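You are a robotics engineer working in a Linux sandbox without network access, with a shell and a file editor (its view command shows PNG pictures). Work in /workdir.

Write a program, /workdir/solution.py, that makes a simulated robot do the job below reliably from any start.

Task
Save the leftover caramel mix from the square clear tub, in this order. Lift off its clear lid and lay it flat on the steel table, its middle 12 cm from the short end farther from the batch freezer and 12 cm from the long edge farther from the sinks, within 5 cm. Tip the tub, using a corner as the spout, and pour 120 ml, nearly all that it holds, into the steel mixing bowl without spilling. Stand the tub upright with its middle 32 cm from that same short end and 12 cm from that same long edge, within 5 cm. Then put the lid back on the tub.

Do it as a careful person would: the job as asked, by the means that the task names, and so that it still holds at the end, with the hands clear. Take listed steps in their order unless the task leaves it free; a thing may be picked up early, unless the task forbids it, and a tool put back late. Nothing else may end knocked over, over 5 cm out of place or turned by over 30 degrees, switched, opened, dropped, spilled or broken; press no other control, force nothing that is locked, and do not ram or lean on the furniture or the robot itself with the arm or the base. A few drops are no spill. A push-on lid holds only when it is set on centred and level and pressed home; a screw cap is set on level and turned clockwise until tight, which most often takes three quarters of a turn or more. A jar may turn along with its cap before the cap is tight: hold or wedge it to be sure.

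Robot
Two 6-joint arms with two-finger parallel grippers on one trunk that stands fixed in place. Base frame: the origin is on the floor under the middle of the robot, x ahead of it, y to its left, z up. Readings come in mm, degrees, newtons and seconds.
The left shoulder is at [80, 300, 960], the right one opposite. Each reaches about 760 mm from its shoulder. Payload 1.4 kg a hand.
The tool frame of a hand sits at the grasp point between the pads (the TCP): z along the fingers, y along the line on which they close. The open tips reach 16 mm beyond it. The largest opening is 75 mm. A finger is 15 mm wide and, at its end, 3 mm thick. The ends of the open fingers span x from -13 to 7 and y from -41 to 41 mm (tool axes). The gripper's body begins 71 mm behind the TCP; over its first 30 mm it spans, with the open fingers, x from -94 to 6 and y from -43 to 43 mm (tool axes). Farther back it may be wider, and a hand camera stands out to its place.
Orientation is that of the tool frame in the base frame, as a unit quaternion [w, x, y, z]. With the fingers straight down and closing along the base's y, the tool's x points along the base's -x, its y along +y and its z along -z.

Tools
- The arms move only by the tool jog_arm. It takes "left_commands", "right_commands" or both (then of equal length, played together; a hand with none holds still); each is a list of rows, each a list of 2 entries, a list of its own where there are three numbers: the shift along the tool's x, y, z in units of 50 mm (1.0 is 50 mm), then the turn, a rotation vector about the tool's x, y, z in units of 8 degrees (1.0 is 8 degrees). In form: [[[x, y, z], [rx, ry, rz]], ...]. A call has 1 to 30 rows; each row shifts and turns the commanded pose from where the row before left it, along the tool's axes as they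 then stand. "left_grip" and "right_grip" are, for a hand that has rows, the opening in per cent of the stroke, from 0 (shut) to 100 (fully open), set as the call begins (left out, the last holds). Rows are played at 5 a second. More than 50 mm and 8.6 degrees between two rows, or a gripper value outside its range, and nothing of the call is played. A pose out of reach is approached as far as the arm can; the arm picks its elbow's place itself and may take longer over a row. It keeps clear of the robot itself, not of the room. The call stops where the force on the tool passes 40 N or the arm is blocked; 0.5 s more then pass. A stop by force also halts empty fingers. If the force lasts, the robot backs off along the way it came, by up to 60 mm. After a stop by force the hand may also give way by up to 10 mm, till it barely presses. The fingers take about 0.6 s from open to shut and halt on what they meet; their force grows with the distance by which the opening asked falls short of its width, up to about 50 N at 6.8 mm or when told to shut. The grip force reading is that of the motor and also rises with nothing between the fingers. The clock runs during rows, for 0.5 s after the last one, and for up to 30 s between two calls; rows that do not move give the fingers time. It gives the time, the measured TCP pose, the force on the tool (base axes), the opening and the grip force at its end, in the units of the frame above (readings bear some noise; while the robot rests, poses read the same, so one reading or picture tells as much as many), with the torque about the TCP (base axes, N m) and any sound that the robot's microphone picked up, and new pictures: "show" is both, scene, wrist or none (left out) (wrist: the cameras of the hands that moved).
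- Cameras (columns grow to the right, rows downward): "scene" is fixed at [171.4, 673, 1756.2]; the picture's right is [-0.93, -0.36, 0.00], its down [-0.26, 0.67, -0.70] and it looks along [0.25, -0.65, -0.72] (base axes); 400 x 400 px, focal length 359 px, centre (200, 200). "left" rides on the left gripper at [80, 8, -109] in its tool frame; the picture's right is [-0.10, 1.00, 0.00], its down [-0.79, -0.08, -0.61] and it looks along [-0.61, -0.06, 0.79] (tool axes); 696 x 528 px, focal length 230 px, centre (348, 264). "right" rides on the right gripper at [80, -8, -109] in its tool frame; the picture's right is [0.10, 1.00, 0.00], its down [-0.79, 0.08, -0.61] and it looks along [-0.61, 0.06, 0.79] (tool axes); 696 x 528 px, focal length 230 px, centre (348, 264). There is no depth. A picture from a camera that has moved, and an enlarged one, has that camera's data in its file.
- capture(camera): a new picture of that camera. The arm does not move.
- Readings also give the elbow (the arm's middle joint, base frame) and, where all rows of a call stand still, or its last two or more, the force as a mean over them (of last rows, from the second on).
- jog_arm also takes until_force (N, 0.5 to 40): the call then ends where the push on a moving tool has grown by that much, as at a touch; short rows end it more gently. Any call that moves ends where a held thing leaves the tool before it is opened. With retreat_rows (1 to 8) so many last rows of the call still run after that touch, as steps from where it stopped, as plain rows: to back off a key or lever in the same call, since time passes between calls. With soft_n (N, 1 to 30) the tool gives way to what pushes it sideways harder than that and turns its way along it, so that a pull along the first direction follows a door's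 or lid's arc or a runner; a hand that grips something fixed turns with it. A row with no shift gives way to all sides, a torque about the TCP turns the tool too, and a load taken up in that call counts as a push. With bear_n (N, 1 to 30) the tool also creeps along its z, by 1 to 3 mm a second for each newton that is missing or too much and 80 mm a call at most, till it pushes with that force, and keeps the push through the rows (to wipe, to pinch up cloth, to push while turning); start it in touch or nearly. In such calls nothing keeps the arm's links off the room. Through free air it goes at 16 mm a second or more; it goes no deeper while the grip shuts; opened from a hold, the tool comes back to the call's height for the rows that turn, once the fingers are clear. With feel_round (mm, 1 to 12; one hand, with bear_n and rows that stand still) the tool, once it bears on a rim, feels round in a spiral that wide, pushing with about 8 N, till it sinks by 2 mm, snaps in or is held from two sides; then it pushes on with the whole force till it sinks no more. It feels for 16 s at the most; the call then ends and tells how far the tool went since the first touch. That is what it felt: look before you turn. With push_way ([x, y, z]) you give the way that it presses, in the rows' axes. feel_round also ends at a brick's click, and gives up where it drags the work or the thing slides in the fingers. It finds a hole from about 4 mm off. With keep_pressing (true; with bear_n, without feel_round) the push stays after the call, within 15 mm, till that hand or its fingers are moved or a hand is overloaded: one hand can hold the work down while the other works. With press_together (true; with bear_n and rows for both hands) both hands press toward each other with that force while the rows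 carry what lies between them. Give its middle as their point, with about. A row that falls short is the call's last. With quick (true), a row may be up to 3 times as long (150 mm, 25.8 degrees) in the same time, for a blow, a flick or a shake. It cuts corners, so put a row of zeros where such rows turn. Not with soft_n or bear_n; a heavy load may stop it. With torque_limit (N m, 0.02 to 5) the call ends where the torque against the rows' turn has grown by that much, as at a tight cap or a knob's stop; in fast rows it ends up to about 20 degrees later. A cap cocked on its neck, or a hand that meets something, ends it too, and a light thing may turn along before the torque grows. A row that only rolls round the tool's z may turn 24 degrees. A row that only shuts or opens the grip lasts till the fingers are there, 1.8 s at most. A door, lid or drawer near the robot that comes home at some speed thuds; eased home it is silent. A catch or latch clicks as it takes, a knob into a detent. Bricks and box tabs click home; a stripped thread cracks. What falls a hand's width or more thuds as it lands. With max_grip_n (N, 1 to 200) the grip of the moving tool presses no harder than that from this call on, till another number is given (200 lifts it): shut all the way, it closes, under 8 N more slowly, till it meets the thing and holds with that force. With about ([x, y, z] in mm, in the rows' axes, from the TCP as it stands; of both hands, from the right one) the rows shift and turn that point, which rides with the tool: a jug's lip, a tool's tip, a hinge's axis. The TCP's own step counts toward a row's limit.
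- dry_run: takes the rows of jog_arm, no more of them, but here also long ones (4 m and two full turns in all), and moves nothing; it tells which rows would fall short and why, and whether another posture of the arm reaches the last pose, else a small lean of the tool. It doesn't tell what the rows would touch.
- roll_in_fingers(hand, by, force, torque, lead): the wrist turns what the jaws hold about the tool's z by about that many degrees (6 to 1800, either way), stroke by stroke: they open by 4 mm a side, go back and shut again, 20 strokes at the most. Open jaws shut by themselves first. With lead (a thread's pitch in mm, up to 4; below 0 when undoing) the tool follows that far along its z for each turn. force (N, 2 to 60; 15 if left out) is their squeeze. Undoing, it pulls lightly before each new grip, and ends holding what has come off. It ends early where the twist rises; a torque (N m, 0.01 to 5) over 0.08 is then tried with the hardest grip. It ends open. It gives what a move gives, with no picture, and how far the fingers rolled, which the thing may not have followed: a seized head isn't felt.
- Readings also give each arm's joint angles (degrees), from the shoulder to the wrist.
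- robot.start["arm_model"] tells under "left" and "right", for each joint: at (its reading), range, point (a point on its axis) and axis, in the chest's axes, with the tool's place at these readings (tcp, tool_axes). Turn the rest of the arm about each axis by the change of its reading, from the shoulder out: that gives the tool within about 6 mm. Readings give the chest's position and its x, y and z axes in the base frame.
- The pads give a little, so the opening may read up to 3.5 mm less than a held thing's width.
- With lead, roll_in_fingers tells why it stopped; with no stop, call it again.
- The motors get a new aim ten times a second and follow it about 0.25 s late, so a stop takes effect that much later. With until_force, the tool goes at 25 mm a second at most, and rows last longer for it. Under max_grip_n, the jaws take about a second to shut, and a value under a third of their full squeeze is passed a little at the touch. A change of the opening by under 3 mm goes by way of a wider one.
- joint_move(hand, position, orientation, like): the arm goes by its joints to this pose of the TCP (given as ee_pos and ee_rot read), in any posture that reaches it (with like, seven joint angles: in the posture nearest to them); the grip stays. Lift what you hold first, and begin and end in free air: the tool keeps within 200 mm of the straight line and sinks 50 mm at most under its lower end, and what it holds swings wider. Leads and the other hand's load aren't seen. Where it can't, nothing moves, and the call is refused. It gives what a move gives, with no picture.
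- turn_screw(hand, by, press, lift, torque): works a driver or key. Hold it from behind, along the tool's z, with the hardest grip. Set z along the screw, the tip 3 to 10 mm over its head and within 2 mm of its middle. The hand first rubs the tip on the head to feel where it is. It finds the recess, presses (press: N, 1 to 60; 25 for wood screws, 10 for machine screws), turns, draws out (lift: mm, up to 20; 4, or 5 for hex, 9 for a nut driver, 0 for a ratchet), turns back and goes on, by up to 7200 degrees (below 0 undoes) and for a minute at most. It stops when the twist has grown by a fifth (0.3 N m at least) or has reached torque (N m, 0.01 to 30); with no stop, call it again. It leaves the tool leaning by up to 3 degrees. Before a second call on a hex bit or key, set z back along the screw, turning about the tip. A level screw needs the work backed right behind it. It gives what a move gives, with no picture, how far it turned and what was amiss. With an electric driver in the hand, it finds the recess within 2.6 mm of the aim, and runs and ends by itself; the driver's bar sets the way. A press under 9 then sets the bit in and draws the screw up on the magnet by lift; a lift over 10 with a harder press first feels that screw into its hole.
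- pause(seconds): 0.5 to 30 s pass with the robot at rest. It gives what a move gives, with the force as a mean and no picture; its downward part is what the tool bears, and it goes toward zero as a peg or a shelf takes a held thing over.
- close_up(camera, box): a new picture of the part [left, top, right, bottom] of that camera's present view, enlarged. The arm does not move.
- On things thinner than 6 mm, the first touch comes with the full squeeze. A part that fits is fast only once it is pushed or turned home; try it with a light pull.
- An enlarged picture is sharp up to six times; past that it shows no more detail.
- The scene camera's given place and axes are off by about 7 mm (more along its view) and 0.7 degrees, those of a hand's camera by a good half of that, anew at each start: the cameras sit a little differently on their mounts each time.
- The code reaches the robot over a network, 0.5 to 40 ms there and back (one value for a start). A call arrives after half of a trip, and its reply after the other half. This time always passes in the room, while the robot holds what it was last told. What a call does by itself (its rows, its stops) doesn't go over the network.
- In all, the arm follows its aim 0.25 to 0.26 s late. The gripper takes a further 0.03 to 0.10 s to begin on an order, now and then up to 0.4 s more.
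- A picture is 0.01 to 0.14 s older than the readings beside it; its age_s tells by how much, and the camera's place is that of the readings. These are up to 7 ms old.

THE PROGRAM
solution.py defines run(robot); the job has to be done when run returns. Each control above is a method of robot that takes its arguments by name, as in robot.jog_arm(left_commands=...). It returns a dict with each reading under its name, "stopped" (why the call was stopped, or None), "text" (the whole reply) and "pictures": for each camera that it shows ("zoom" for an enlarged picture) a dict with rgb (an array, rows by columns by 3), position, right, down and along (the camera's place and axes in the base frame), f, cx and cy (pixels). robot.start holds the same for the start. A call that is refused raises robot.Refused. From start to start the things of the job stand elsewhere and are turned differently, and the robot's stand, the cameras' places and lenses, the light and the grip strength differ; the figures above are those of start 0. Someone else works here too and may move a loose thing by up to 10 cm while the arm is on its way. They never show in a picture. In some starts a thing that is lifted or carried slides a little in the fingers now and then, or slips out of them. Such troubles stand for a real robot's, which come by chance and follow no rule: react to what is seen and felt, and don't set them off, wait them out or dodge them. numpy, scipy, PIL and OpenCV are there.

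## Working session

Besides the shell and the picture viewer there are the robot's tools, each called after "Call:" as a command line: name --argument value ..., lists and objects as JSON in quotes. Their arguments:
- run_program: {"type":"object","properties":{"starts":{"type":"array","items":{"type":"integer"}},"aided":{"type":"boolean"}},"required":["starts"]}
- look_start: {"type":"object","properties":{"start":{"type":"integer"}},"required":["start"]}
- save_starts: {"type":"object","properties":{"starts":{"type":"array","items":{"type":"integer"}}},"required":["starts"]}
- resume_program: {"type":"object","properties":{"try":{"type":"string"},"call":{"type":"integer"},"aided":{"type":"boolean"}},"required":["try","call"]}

Start 0 reads:
time_s: 0.0
left_ee_pos: [305.8, 297.7, 884.4]
left_ee_rot: [0.001, 0.004, 1.0, -0.004]
left_contact_force: [-0.4, -0.3, 0.8]
left_moment: [-0.01, 0.01, -0.03]
left_finger_gap: 75.0
left_grasp_force: 0.1
left_joint angles: [0.3, 7.9, 0.0, 118.4, 53.5, 89.6, -0.2]
left_elbow: [119.1, 298.2, 1222.3]
right_ee_pos: [289.4, -377.1, 884.7]
right_ee_rot: [-0.006, -0.004, 1.0, -0.001]
right_contact_force: [-0.6, 0.5, 0.2]
right_moment: [0.03, -0.01, 0.02]
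right_finger_gap: 74.9
right_grasp_force: 0.0
right_joint angles: [-15.5, 7.4, 0.0, 119.1, 54.2, 90.3, -16.0]
right_elbow: [114.1, -313.8, 1222.7]
chest position: [0.1, -0.0, 959.9]
chest axes: [[1.0, 0.0, 0.0], [0.0, 1.0, 0.0], [0.0, 0.0, 1.0]]
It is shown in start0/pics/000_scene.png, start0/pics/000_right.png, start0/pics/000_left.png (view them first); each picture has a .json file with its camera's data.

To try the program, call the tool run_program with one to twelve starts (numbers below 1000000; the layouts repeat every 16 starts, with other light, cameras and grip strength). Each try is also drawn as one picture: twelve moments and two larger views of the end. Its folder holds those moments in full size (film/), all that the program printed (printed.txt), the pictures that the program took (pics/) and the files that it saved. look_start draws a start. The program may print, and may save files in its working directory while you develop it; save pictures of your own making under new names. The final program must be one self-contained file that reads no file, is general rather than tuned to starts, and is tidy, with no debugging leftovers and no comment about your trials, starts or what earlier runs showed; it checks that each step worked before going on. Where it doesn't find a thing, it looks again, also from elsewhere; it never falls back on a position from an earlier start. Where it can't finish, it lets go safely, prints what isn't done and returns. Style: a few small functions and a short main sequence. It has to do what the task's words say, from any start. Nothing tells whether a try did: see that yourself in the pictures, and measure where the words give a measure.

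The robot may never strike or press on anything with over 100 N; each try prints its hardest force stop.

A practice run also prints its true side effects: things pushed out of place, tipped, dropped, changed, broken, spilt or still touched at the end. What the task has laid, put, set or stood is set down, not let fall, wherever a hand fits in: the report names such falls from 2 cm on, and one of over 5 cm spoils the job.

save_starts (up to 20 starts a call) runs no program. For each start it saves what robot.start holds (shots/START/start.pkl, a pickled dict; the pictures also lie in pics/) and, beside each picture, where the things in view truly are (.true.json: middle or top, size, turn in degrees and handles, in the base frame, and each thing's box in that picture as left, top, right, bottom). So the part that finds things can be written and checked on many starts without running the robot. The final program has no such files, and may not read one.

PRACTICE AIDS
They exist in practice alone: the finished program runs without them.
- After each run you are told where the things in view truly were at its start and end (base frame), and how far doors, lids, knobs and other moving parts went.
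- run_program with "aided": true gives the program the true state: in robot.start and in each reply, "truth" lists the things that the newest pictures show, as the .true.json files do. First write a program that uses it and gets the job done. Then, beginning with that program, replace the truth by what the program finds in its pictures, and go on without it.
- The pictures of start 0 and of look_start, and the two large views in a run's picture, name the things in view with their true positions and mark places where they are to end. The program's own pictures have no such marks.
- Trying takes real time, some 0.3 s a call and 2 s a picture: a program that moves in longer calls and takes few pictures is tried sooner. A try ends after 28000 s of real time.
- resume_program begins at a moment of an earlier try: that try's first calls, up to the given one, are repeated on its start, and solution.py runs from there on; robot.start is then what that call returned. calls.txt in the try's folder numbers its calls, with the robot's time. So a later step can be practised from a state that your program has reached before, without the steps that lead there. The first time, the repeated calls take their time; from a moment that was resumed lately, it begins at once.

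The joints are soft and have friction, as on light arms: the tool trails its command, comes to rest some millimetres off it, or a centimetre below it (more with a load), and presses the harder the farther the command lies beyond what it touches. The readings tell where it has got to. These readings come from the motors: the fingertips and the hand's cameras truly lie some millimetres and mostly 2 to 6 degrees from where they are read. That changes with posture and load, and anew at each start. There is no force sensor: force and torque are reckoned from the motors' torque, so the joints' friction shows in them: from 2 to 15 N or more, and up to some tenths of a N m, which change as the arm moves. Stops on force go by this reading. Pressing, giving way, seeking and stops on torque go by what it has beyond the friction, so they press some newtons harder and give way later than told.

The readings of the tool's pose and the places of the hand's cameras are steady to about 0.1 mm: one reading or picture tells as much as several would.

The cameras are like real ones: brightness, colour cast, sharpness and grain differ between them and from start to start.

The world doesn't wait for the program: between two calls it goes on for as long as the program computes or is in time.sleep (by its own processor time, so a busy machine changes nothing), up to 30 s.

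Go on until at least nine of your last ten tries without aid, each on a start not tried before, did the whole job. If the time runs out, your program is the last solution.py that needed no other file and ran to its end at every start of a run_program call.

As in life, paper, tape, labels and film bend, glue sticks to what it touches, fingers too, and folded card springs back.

```bash
cd /workdir; ls -laR . | head -50; cat start0/pics/*.json; nproc; free -g; python3 -c "import cv2, scipy, numpy; print(cv2.__version__, scipy.__version__, numpy.__version__)"
```

```text
.:
total 16
drwxr-xr-x  4 agent agent 4096 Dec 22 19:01 .
drwxr-xr-x 22 root  root  4096 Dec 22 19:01 ..
drwxr-xr-x  2 agent agent 4096 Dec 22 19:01 pics
drwxr-xr-x  3 agent agent 4096 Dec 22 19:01 start0

./pics:
total 8
drwxr-xr-x 2 agent agent 4096 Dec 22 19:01 .
drwxr-xr-x 4 agent agent 4096 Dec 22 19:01 ..

./start0:
total 12
drwxr-xr-x 3 agent agent 4096 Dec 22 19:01 .
drwxr-xr-x 4 agent agent 4096 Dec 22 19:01 ..
drwxr-xr-x 2 agent agent 4096 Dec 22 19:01 pics

./start0/pics:
total 1092
drwxr-xr-x 2 agent agent   4096 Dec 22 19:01 .
drwxr-xr-x 3 agent agent   4096 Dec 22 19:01 ..
-rw-r--r-- 1 agent agent    197 Jan  1  1970 000_left.json
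-rw-r--r-- 1 agent agent 428952 Jan  1  1970 000_left.png
-rw-r--r-- 1 agent agent    196 Jan  1  1970 000_right.json
-rw-r--r-- 1 agent agent 403563 Jan  1  1970 000_right.png
-rw-r--r-- 1 agent agent    197 Jan  1  1970 000_scene.json
-rw-r--r-- 1 agent agent 261704 Jan  1  1970 000_scene.png
{"position": [226.2, 307.1, 994.6], "right": [0.1065, 0.9943, -0.0077], "down": [0.7848, -0.0794, 0.6146], "along": [0.6105, -0.0715, -0.7888], "f": 229.5, "cx": 348.0, "cy": 264.0, "age_s": 0.037}{"position": [210.4, -385.1, 994.5], "right": [-0.1056, 0.9945, -0.0015], "down": [0.794, 0.0852, 0.6019], "along": [0.5987, 0.0623, -0.7986], "f": 229.5, "cx": 348.0, "cy": 264.0, "age_s": 0.037}{"position": [171.4, 673.0, 1756.2], "right": [-0.9336, -0.3583, 0.0], "down": [-0.2573, 0.6705, -0.6959], "along": [0.2493, -0.6497, -0.7182], "f": 359.0, "cx": 200.0, "cy": 200.0, "age_s": 0.015}2
               total        used        free      shared  buff/cache   available
Mem:               3           0           3           0           0           3
Swap:              0           0           0
4.12.0 1.16.1 2.3.5
```

View /workdir/start0/pics/000_scene.png

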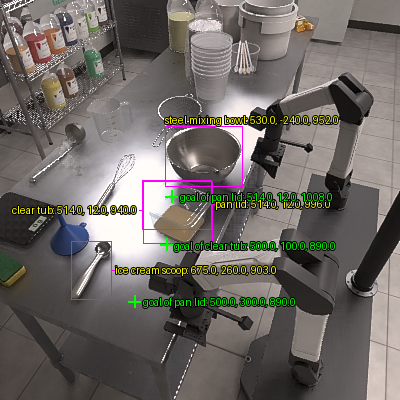

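View /workdir/start0/pics/000_right.png

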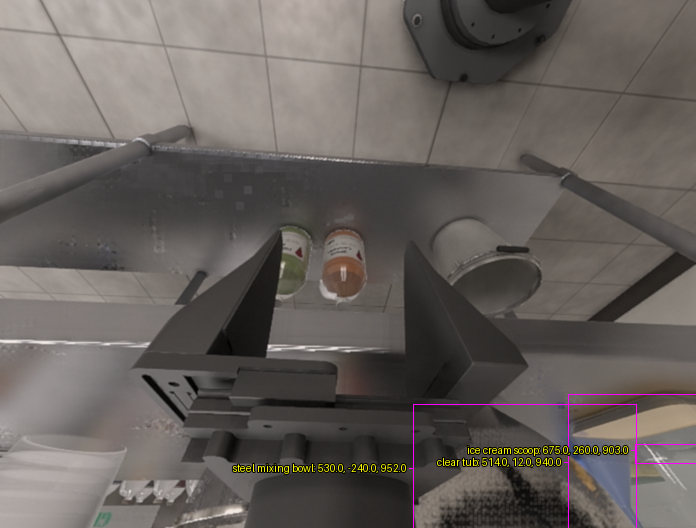

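View /workdir/start0/pics/000_left.png

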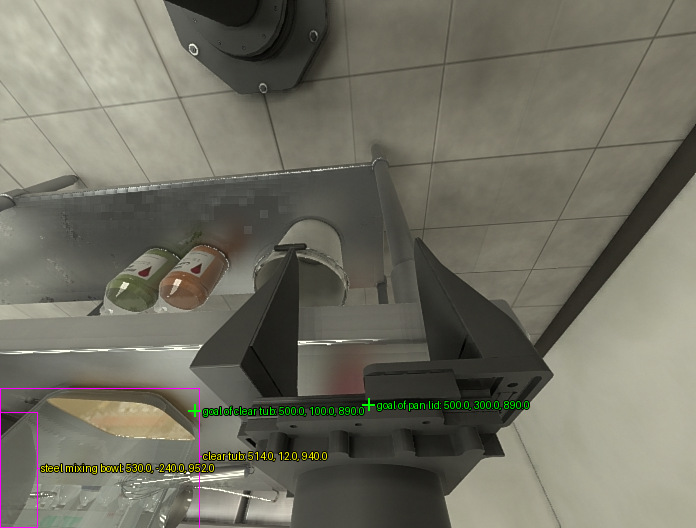

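Call:
save_starts --starts '[0,1,2,3,4,5,6,7,8,9,10,11,12,13,14,15]'

```text
shots/0: start.pkl, pics/000_scene.true.json, pics/000_right.true.json, pics/000_left.true.json
shots/1: start.pkl, pics/000_scene.true.json, pics/000_right.true.json, pics/000_left.true.json
shots/2: start.pkl, pics/000_scene.true.json, pics/000_right.true.json, pics/000_left.true.json
shots/3: start.pkl, pics/000_scene.true.json, pics/000_right.true.json, pics/000_left.true.json
shots/4: start.pkl, pics/000_scene.true.json, pics/000_right.true.json, pics/000_left.true.json
shots/5: start.pkl, pics/000_scene.true.json, pics/000_right.true.json, pics/000_left.true.json
shots/6: start.pkl, pics/000_scene.true.json, pics/000_right.true.json, pics/000_left.true.json
shots/7: start.pkl, pics/000_scene.true.json, pics/000_right.true.json, pics/000_left.true.json
shots/8: start.pkl, pics/000_scene.true.json, pics/000_right.true.json, pics/000_left.true.json
shots/9: start.pkl, pics/000_scene.true.json, pics/000_right.true.json, pics/000_left.true.json
shots/10: start.pkl, pics/000_scene.true.json, pics/000_right.true.json, pics/000_left.true.json
shots/11: start.pkl, pics/000_scene.true.json, pics/000_right.true.json, pics/000_left.true.json
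shots/12: start.pkl, pics/000_scene.true.json, pics/000_right.true.json, pics/000_left.true.json
shots/13: start.pkl, pics/000_scene.true.json, pics/000_right.true.json, pics/000_left.true.json
shots/14: start.pkl, pics/000_scene.true.json, pics/000_right.true.json, pics/000_left.true.json
shots/15: start.pkl, pics/000_scene.true.json, pics/000_right.true.json, pics/000_left.true.json
```

Call:
look_start --start 1

```text
time_s: 0.0
left_ee_pos: [397.7, 302.9, 885.3]
left_ee_rot: [0.002, 0.0, 1.0, 0.003]
left_contact_force: [-0.3, -0.4, 0.1]
left_moment: [0.0, 0.0, -0.03]
left_finger_gap: 75.0
left_grasp_force: 0.0
left_joint angles: [-0.3, 26.7, 0.0, 93.2, 60.0, 90.4, -0.2]
left_elbow: [195.2, 301.2, 1197.9]
right_ee_pos: [305.3, -300.1, 884.6]
right_ee_rot: [0.0, 0.0, 1.0, 0.003]
right_contact_force: [0.4, -0.3, -1.6]
right_moment: [0.01, 0.02, -0.01]
right_finger_gap: 75.0
right_grasp_force: 0.1
right_joint angles: [-0.2, 7.9, 0.0, 118.4, 53.7, 89.7, -0.2]
right_elbow: [118.1, -299.5, 1220.6]
chest position: [-0.1, -0.0, 959.9]
chest axes: [[1.0, 0.0, 0.0], [0.0, 1.0, 0.0], [0.0, 0.0, 1.0]]
pictures: runs/002_start1/pics/000_scene.png, runs/002_start1/pics/000_right.png, runs/002_start1/pics/000_left.png
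```

```bash
cd /workdir; cat shots/0/pics/000_scene.true.json; echo; cat shots/0/pics/000_left.true.json; echo; python3 -c "
import pickle
s=pickle.load(open('shots/0/start.pkl','rb'))
for k,v in s.items():
    if k=='pictures':
        for c,p in v.items(): print(c,{a:(b if a!='rgb' else b.shape) for a,b in p.items()})
    else: print(k,':',v)
"
python3 -c "
from PIL import Image
for g in range(4):
    W=Image.new('RGB',(1600,1600))
    for i in range(4):
        im=Image.open(f'shots/{g*4+i}/pics/000_scene.png').resize((800,800),Image.LANCZOS)
        W.paste(im,((i%2)*800,(i//2)*800))
    W.save(f'pics/m{g}.png')
"
```

```text
{"time_s": 0.0, "things": [{"name": "pan lid", "centre": [514.0, 12.0, 996.0], "size": [176.0, 162.0, 18.0], "yaw": -8.0, "tilt": 0, "foot_top_z": [987.0, 1005.0], "handles": [[514.0, 12.0, 1003.0]], "box": [142, 180, 211, 229]}, {"name": "prep table front edge", "top": [504.0, -135.0, 890.0], "size": [1100.0, 240.0], "yaw": -90.0}, {"name": "clear tub", "centre": [514.0, 12.0, 940.0], "size": [176.0, 162.0, 100.0], "yaw": -9.0, "tilt": 0, "foot_top_z": [890.0, 990.0], "box": [143, 181, 212, 243]}, {"name": "steel mixing bowl", "centre": [530.0, -240.0, 952.0], "size": [260.0, 256.0, 125.0], "yaw": -90.0, "tilt": 0, "foot_top_z": [890.0, 1015.0], "box": [165, 126, 242, 186]}, {"name": "ice cream scoop", "centre": [675.0, 260.0, 903.0], "size": [190.0, 48.0, 26.0], "yaw": -86.0, "tilt": 0, "foot_top_z": [890.0, 916.0], "handles": [[672.0, 303.0, 903.0]], "box": [71, 241, 111, 299]}]}
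{"time_s": 0.0, "things": [{"name": "pan lid", "centre": [514.0, 12.0, 996.0], "size": [176.0, 162.0, 18.0], "yaw": -8.0, "tilt": 0, "foot_top_z": [987.0, 1005.0], "handles": [[514.0, 12.0, 1003.0]]}, {"name": "prep table front edge", "top": [504.0, -135.0, 890.0], "size": [1100.0, 240.0], "yaw": -90.0}, {"name": "clear tub", "centre": [514.0, 12.0, 940.0], "size": [176.0, 162.0, 100.0], "yaw": -9.0, "tilt": 0, "foot_top_z": [890.0, 990.0], "box": [0, 388, 199, 528]}, {"name": "steel mixing bowl", "centre": [530.0, -240.0, 952.0], "size": [260.0, 256.0, 125.0], "yaw": -90.0, "tilt": 0, "foot_top_z": [890.0, 1015.0], "box": [0, 412, 37, 527]}, {"name": "ice cream scoop", "centre": [675.0, 260.0, 903.0], "size": [190.0, 48.0, 26.0], "yaw": -86.0, "tilt": 0, "foot_top_z": [890.0, 916.0], "handles": [[672.0, 303.0, 903.0]]}]}
stopped : None
text : time_s: 0.0
left_ee_pos: [305.8, 297.7, 884.4]
left_ee_rot: [0.001, 0.004, 1.0, -0.004]
left_contact_force: [-0.4, -0.3, 0.8]
left_moment: [-0.01, 0.01, -0.03]
left_finger_gap: 75.0
left_grasp_force: 0.1
left_joint angles: [0.3, 7.9, 0.0, 118.4, 53.5, 89.6, -0.2]
left_elbow: [119.1, 298.2, 1222.3]
right_ee_pos: [289.4, -377.1, 884.7]
right_ee_rot: [-0.006, -0.004, 1.0, -0.001]
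right_contact_force: [-0.6, 0.5, 0.2]
right_moment: [0.03, -0.01, 0.02]
right_finger_gap: 74.9
right_grasp_force: 0.0
right_joint angles: [-15.5, 7.4, 0.0, 119.1, 54.2, 90.3, -16.0]
right_elbow: [114.1, -313.8, 1222.7]
chest position: [0.1, -0.0, 959.9]
chest axes: [[1.0, 0.0, 0.0], [0.0, 1.0, 0.0], [0.0, 0.0, 1.0]]
time_s : 0.0
left_ee_pos : [305.8, 297.7, 884.4]
left_ee_rot : [0.001, 0.004, 1.0, -0.004]
left_contact_force : [-0.4, -0.3, 0.8]
left_moment : [-0.01, 0.01, -0.03]
left_finger_gap : 75.0
left_grasp_force : 0.1
left_joint angles : [0.3, 7.9, 0.0, 118.4, 53.5, 89.6, -0.2]
left_elbow : [119.1, 298.2, 1222.3]
right_ee_pos : [289.4, -377.1, 884.7]
right_ee_rot : [-0.006, -0.004, 1.0, -0.001]
right_contact_force : [-0.6, 0.5, 0.2]
right_moment : [0.03, -0.01, 0.02]
right_finger_gap : 74.9
right_grasp_force : 0.0
right_joint angles : [-15.5, 7.4, 0.0, 119.1, 54.2, 90.3, -16.0]
right_elbow : [114.1, -313.8, 1222.7]
chest position : [0.1, -0.0, 959.9]
chest axes : [[1.0, 0.0, 0.0], [0.0, 1.0, 0.0], [0.0, 0.0, 1.0]]
scene {'position': array([ 171.4,  673. , 1756.2]), 'right': array([-0.9336, -0.3583,  0.    ]), 'down': array([-0.2573,  0.6705, -0.6959]), 'along': array([ 0.2493, -0.6497, -0.7182]), 'f': 359.0, 'cx': 200.0, 'cy': 200.0, 'age_s': 0.015, 'rgb': (400, 400, 3)}
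right {'position': array([ 210.4, -385.1,  994.5]), 'right': array([-0.1056,  0.9945, -0.0015]), 'down': array([0.794 , 0.0852, 0.6019]), 'along': array([ 0.5987,  0.0623, -0.7986]), 'f': 229.5, 'cx': 348.0, 'cy': 264.0, 'age_s': 0.037, 'rgb': (528, 696, 3)}
left {'position': array([226.2, 307.1, 994.6]), 'right': array([ 0.1065,  0.9943, -0.0077]), 'down': array([ 0.7848, -0.0794,  0.6146]), 'along': array([ 0.6105, -0.0715, -0.7888]), 'f': 229.5, 'cx': 348.0, 'cy': 264.0, 'age_s': 0.037, 'rgb': (528, 696, 3)}
arm_model : {'left': {'at': [0.28, 7.92, 0.0, 118.42, 53.54, 89.57, -0.2], 'range': [[-148.0, 173.0], [-88.0, 118.0], [0.0, 0.0], [2.0, 175.0], [-88.0, 88.0], [2.0, 178.0], [-118.0, 118.0]], 'point': [[60.0, 300.0, -40.9], [80.0, 299.9, 0.0], [80.0, 299.9, 0.0], [116.4, 299.7, 261.5], [349.3, 298.6, 164.6], [388.9, 298.4, 90.7], [349.5, 298.3, 55.3]], 'axis': [[0.0, 0.0, -1.0], [0.0048, 1.0, 0.0], [0.0, 0.0, 0.0], [0.0048, 1.0, 0.0], [0.0048, 1.0, 0.0], [1.0, -0.0048, 0.0022], [-0.0022, 0.0075, 1.0]], 'slides': [False, False, False, False, False, False, False], 'tcp': [305.8, 297.7, -75.7], 'tool_axes': [[-1.0, 0.0083, -0.0022], [0.0084, 0.9999, -0.0075], [0.0022, -0.0075, -1.0]]}, 'right': {'at': [-15.49, 7.43, 0.0, 119.07, 54.16, 90.32, -15.99], 'range': [[-148.0, 173.0], [-88.0, 118.0], [0.0, 0.0], [2.0, 175.0], [-88.0, 88.0], [2.0, 178.0], [-118.0, 118.0]], 'point': [[60.0, -300.0, -40.9], [79.3, -305.3, 0.0], [79.3, -305.3, 0.0], [112.2, -314.4, 261.8], [336.4, -376.6, 164.3], [373.6, -386.9, 89.8], [335.1, -376.5, 55.0]], 'axis': [[0.0, 0.0, 1.0], [0.2671, 0.9637, 0.0], [0.0, 0.0, 0.0], [0.2671, 0.9637, 0.0], [0.2671, 0.9637, 0.0], [-0.9636, 0.2671, 0.0115], [-0.0125, -0.0022, -0.9999]], 'slides': [False, False, False, False, False, False, False], 'tcp': [289.5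, -377.1, -75.5], 'tool_axes': [[-0.9999, -0.0087, 0.0125], [-0.0087, 1.0, -0.0021], [-0.0125, -0.0022, -0.9999]]}}
```

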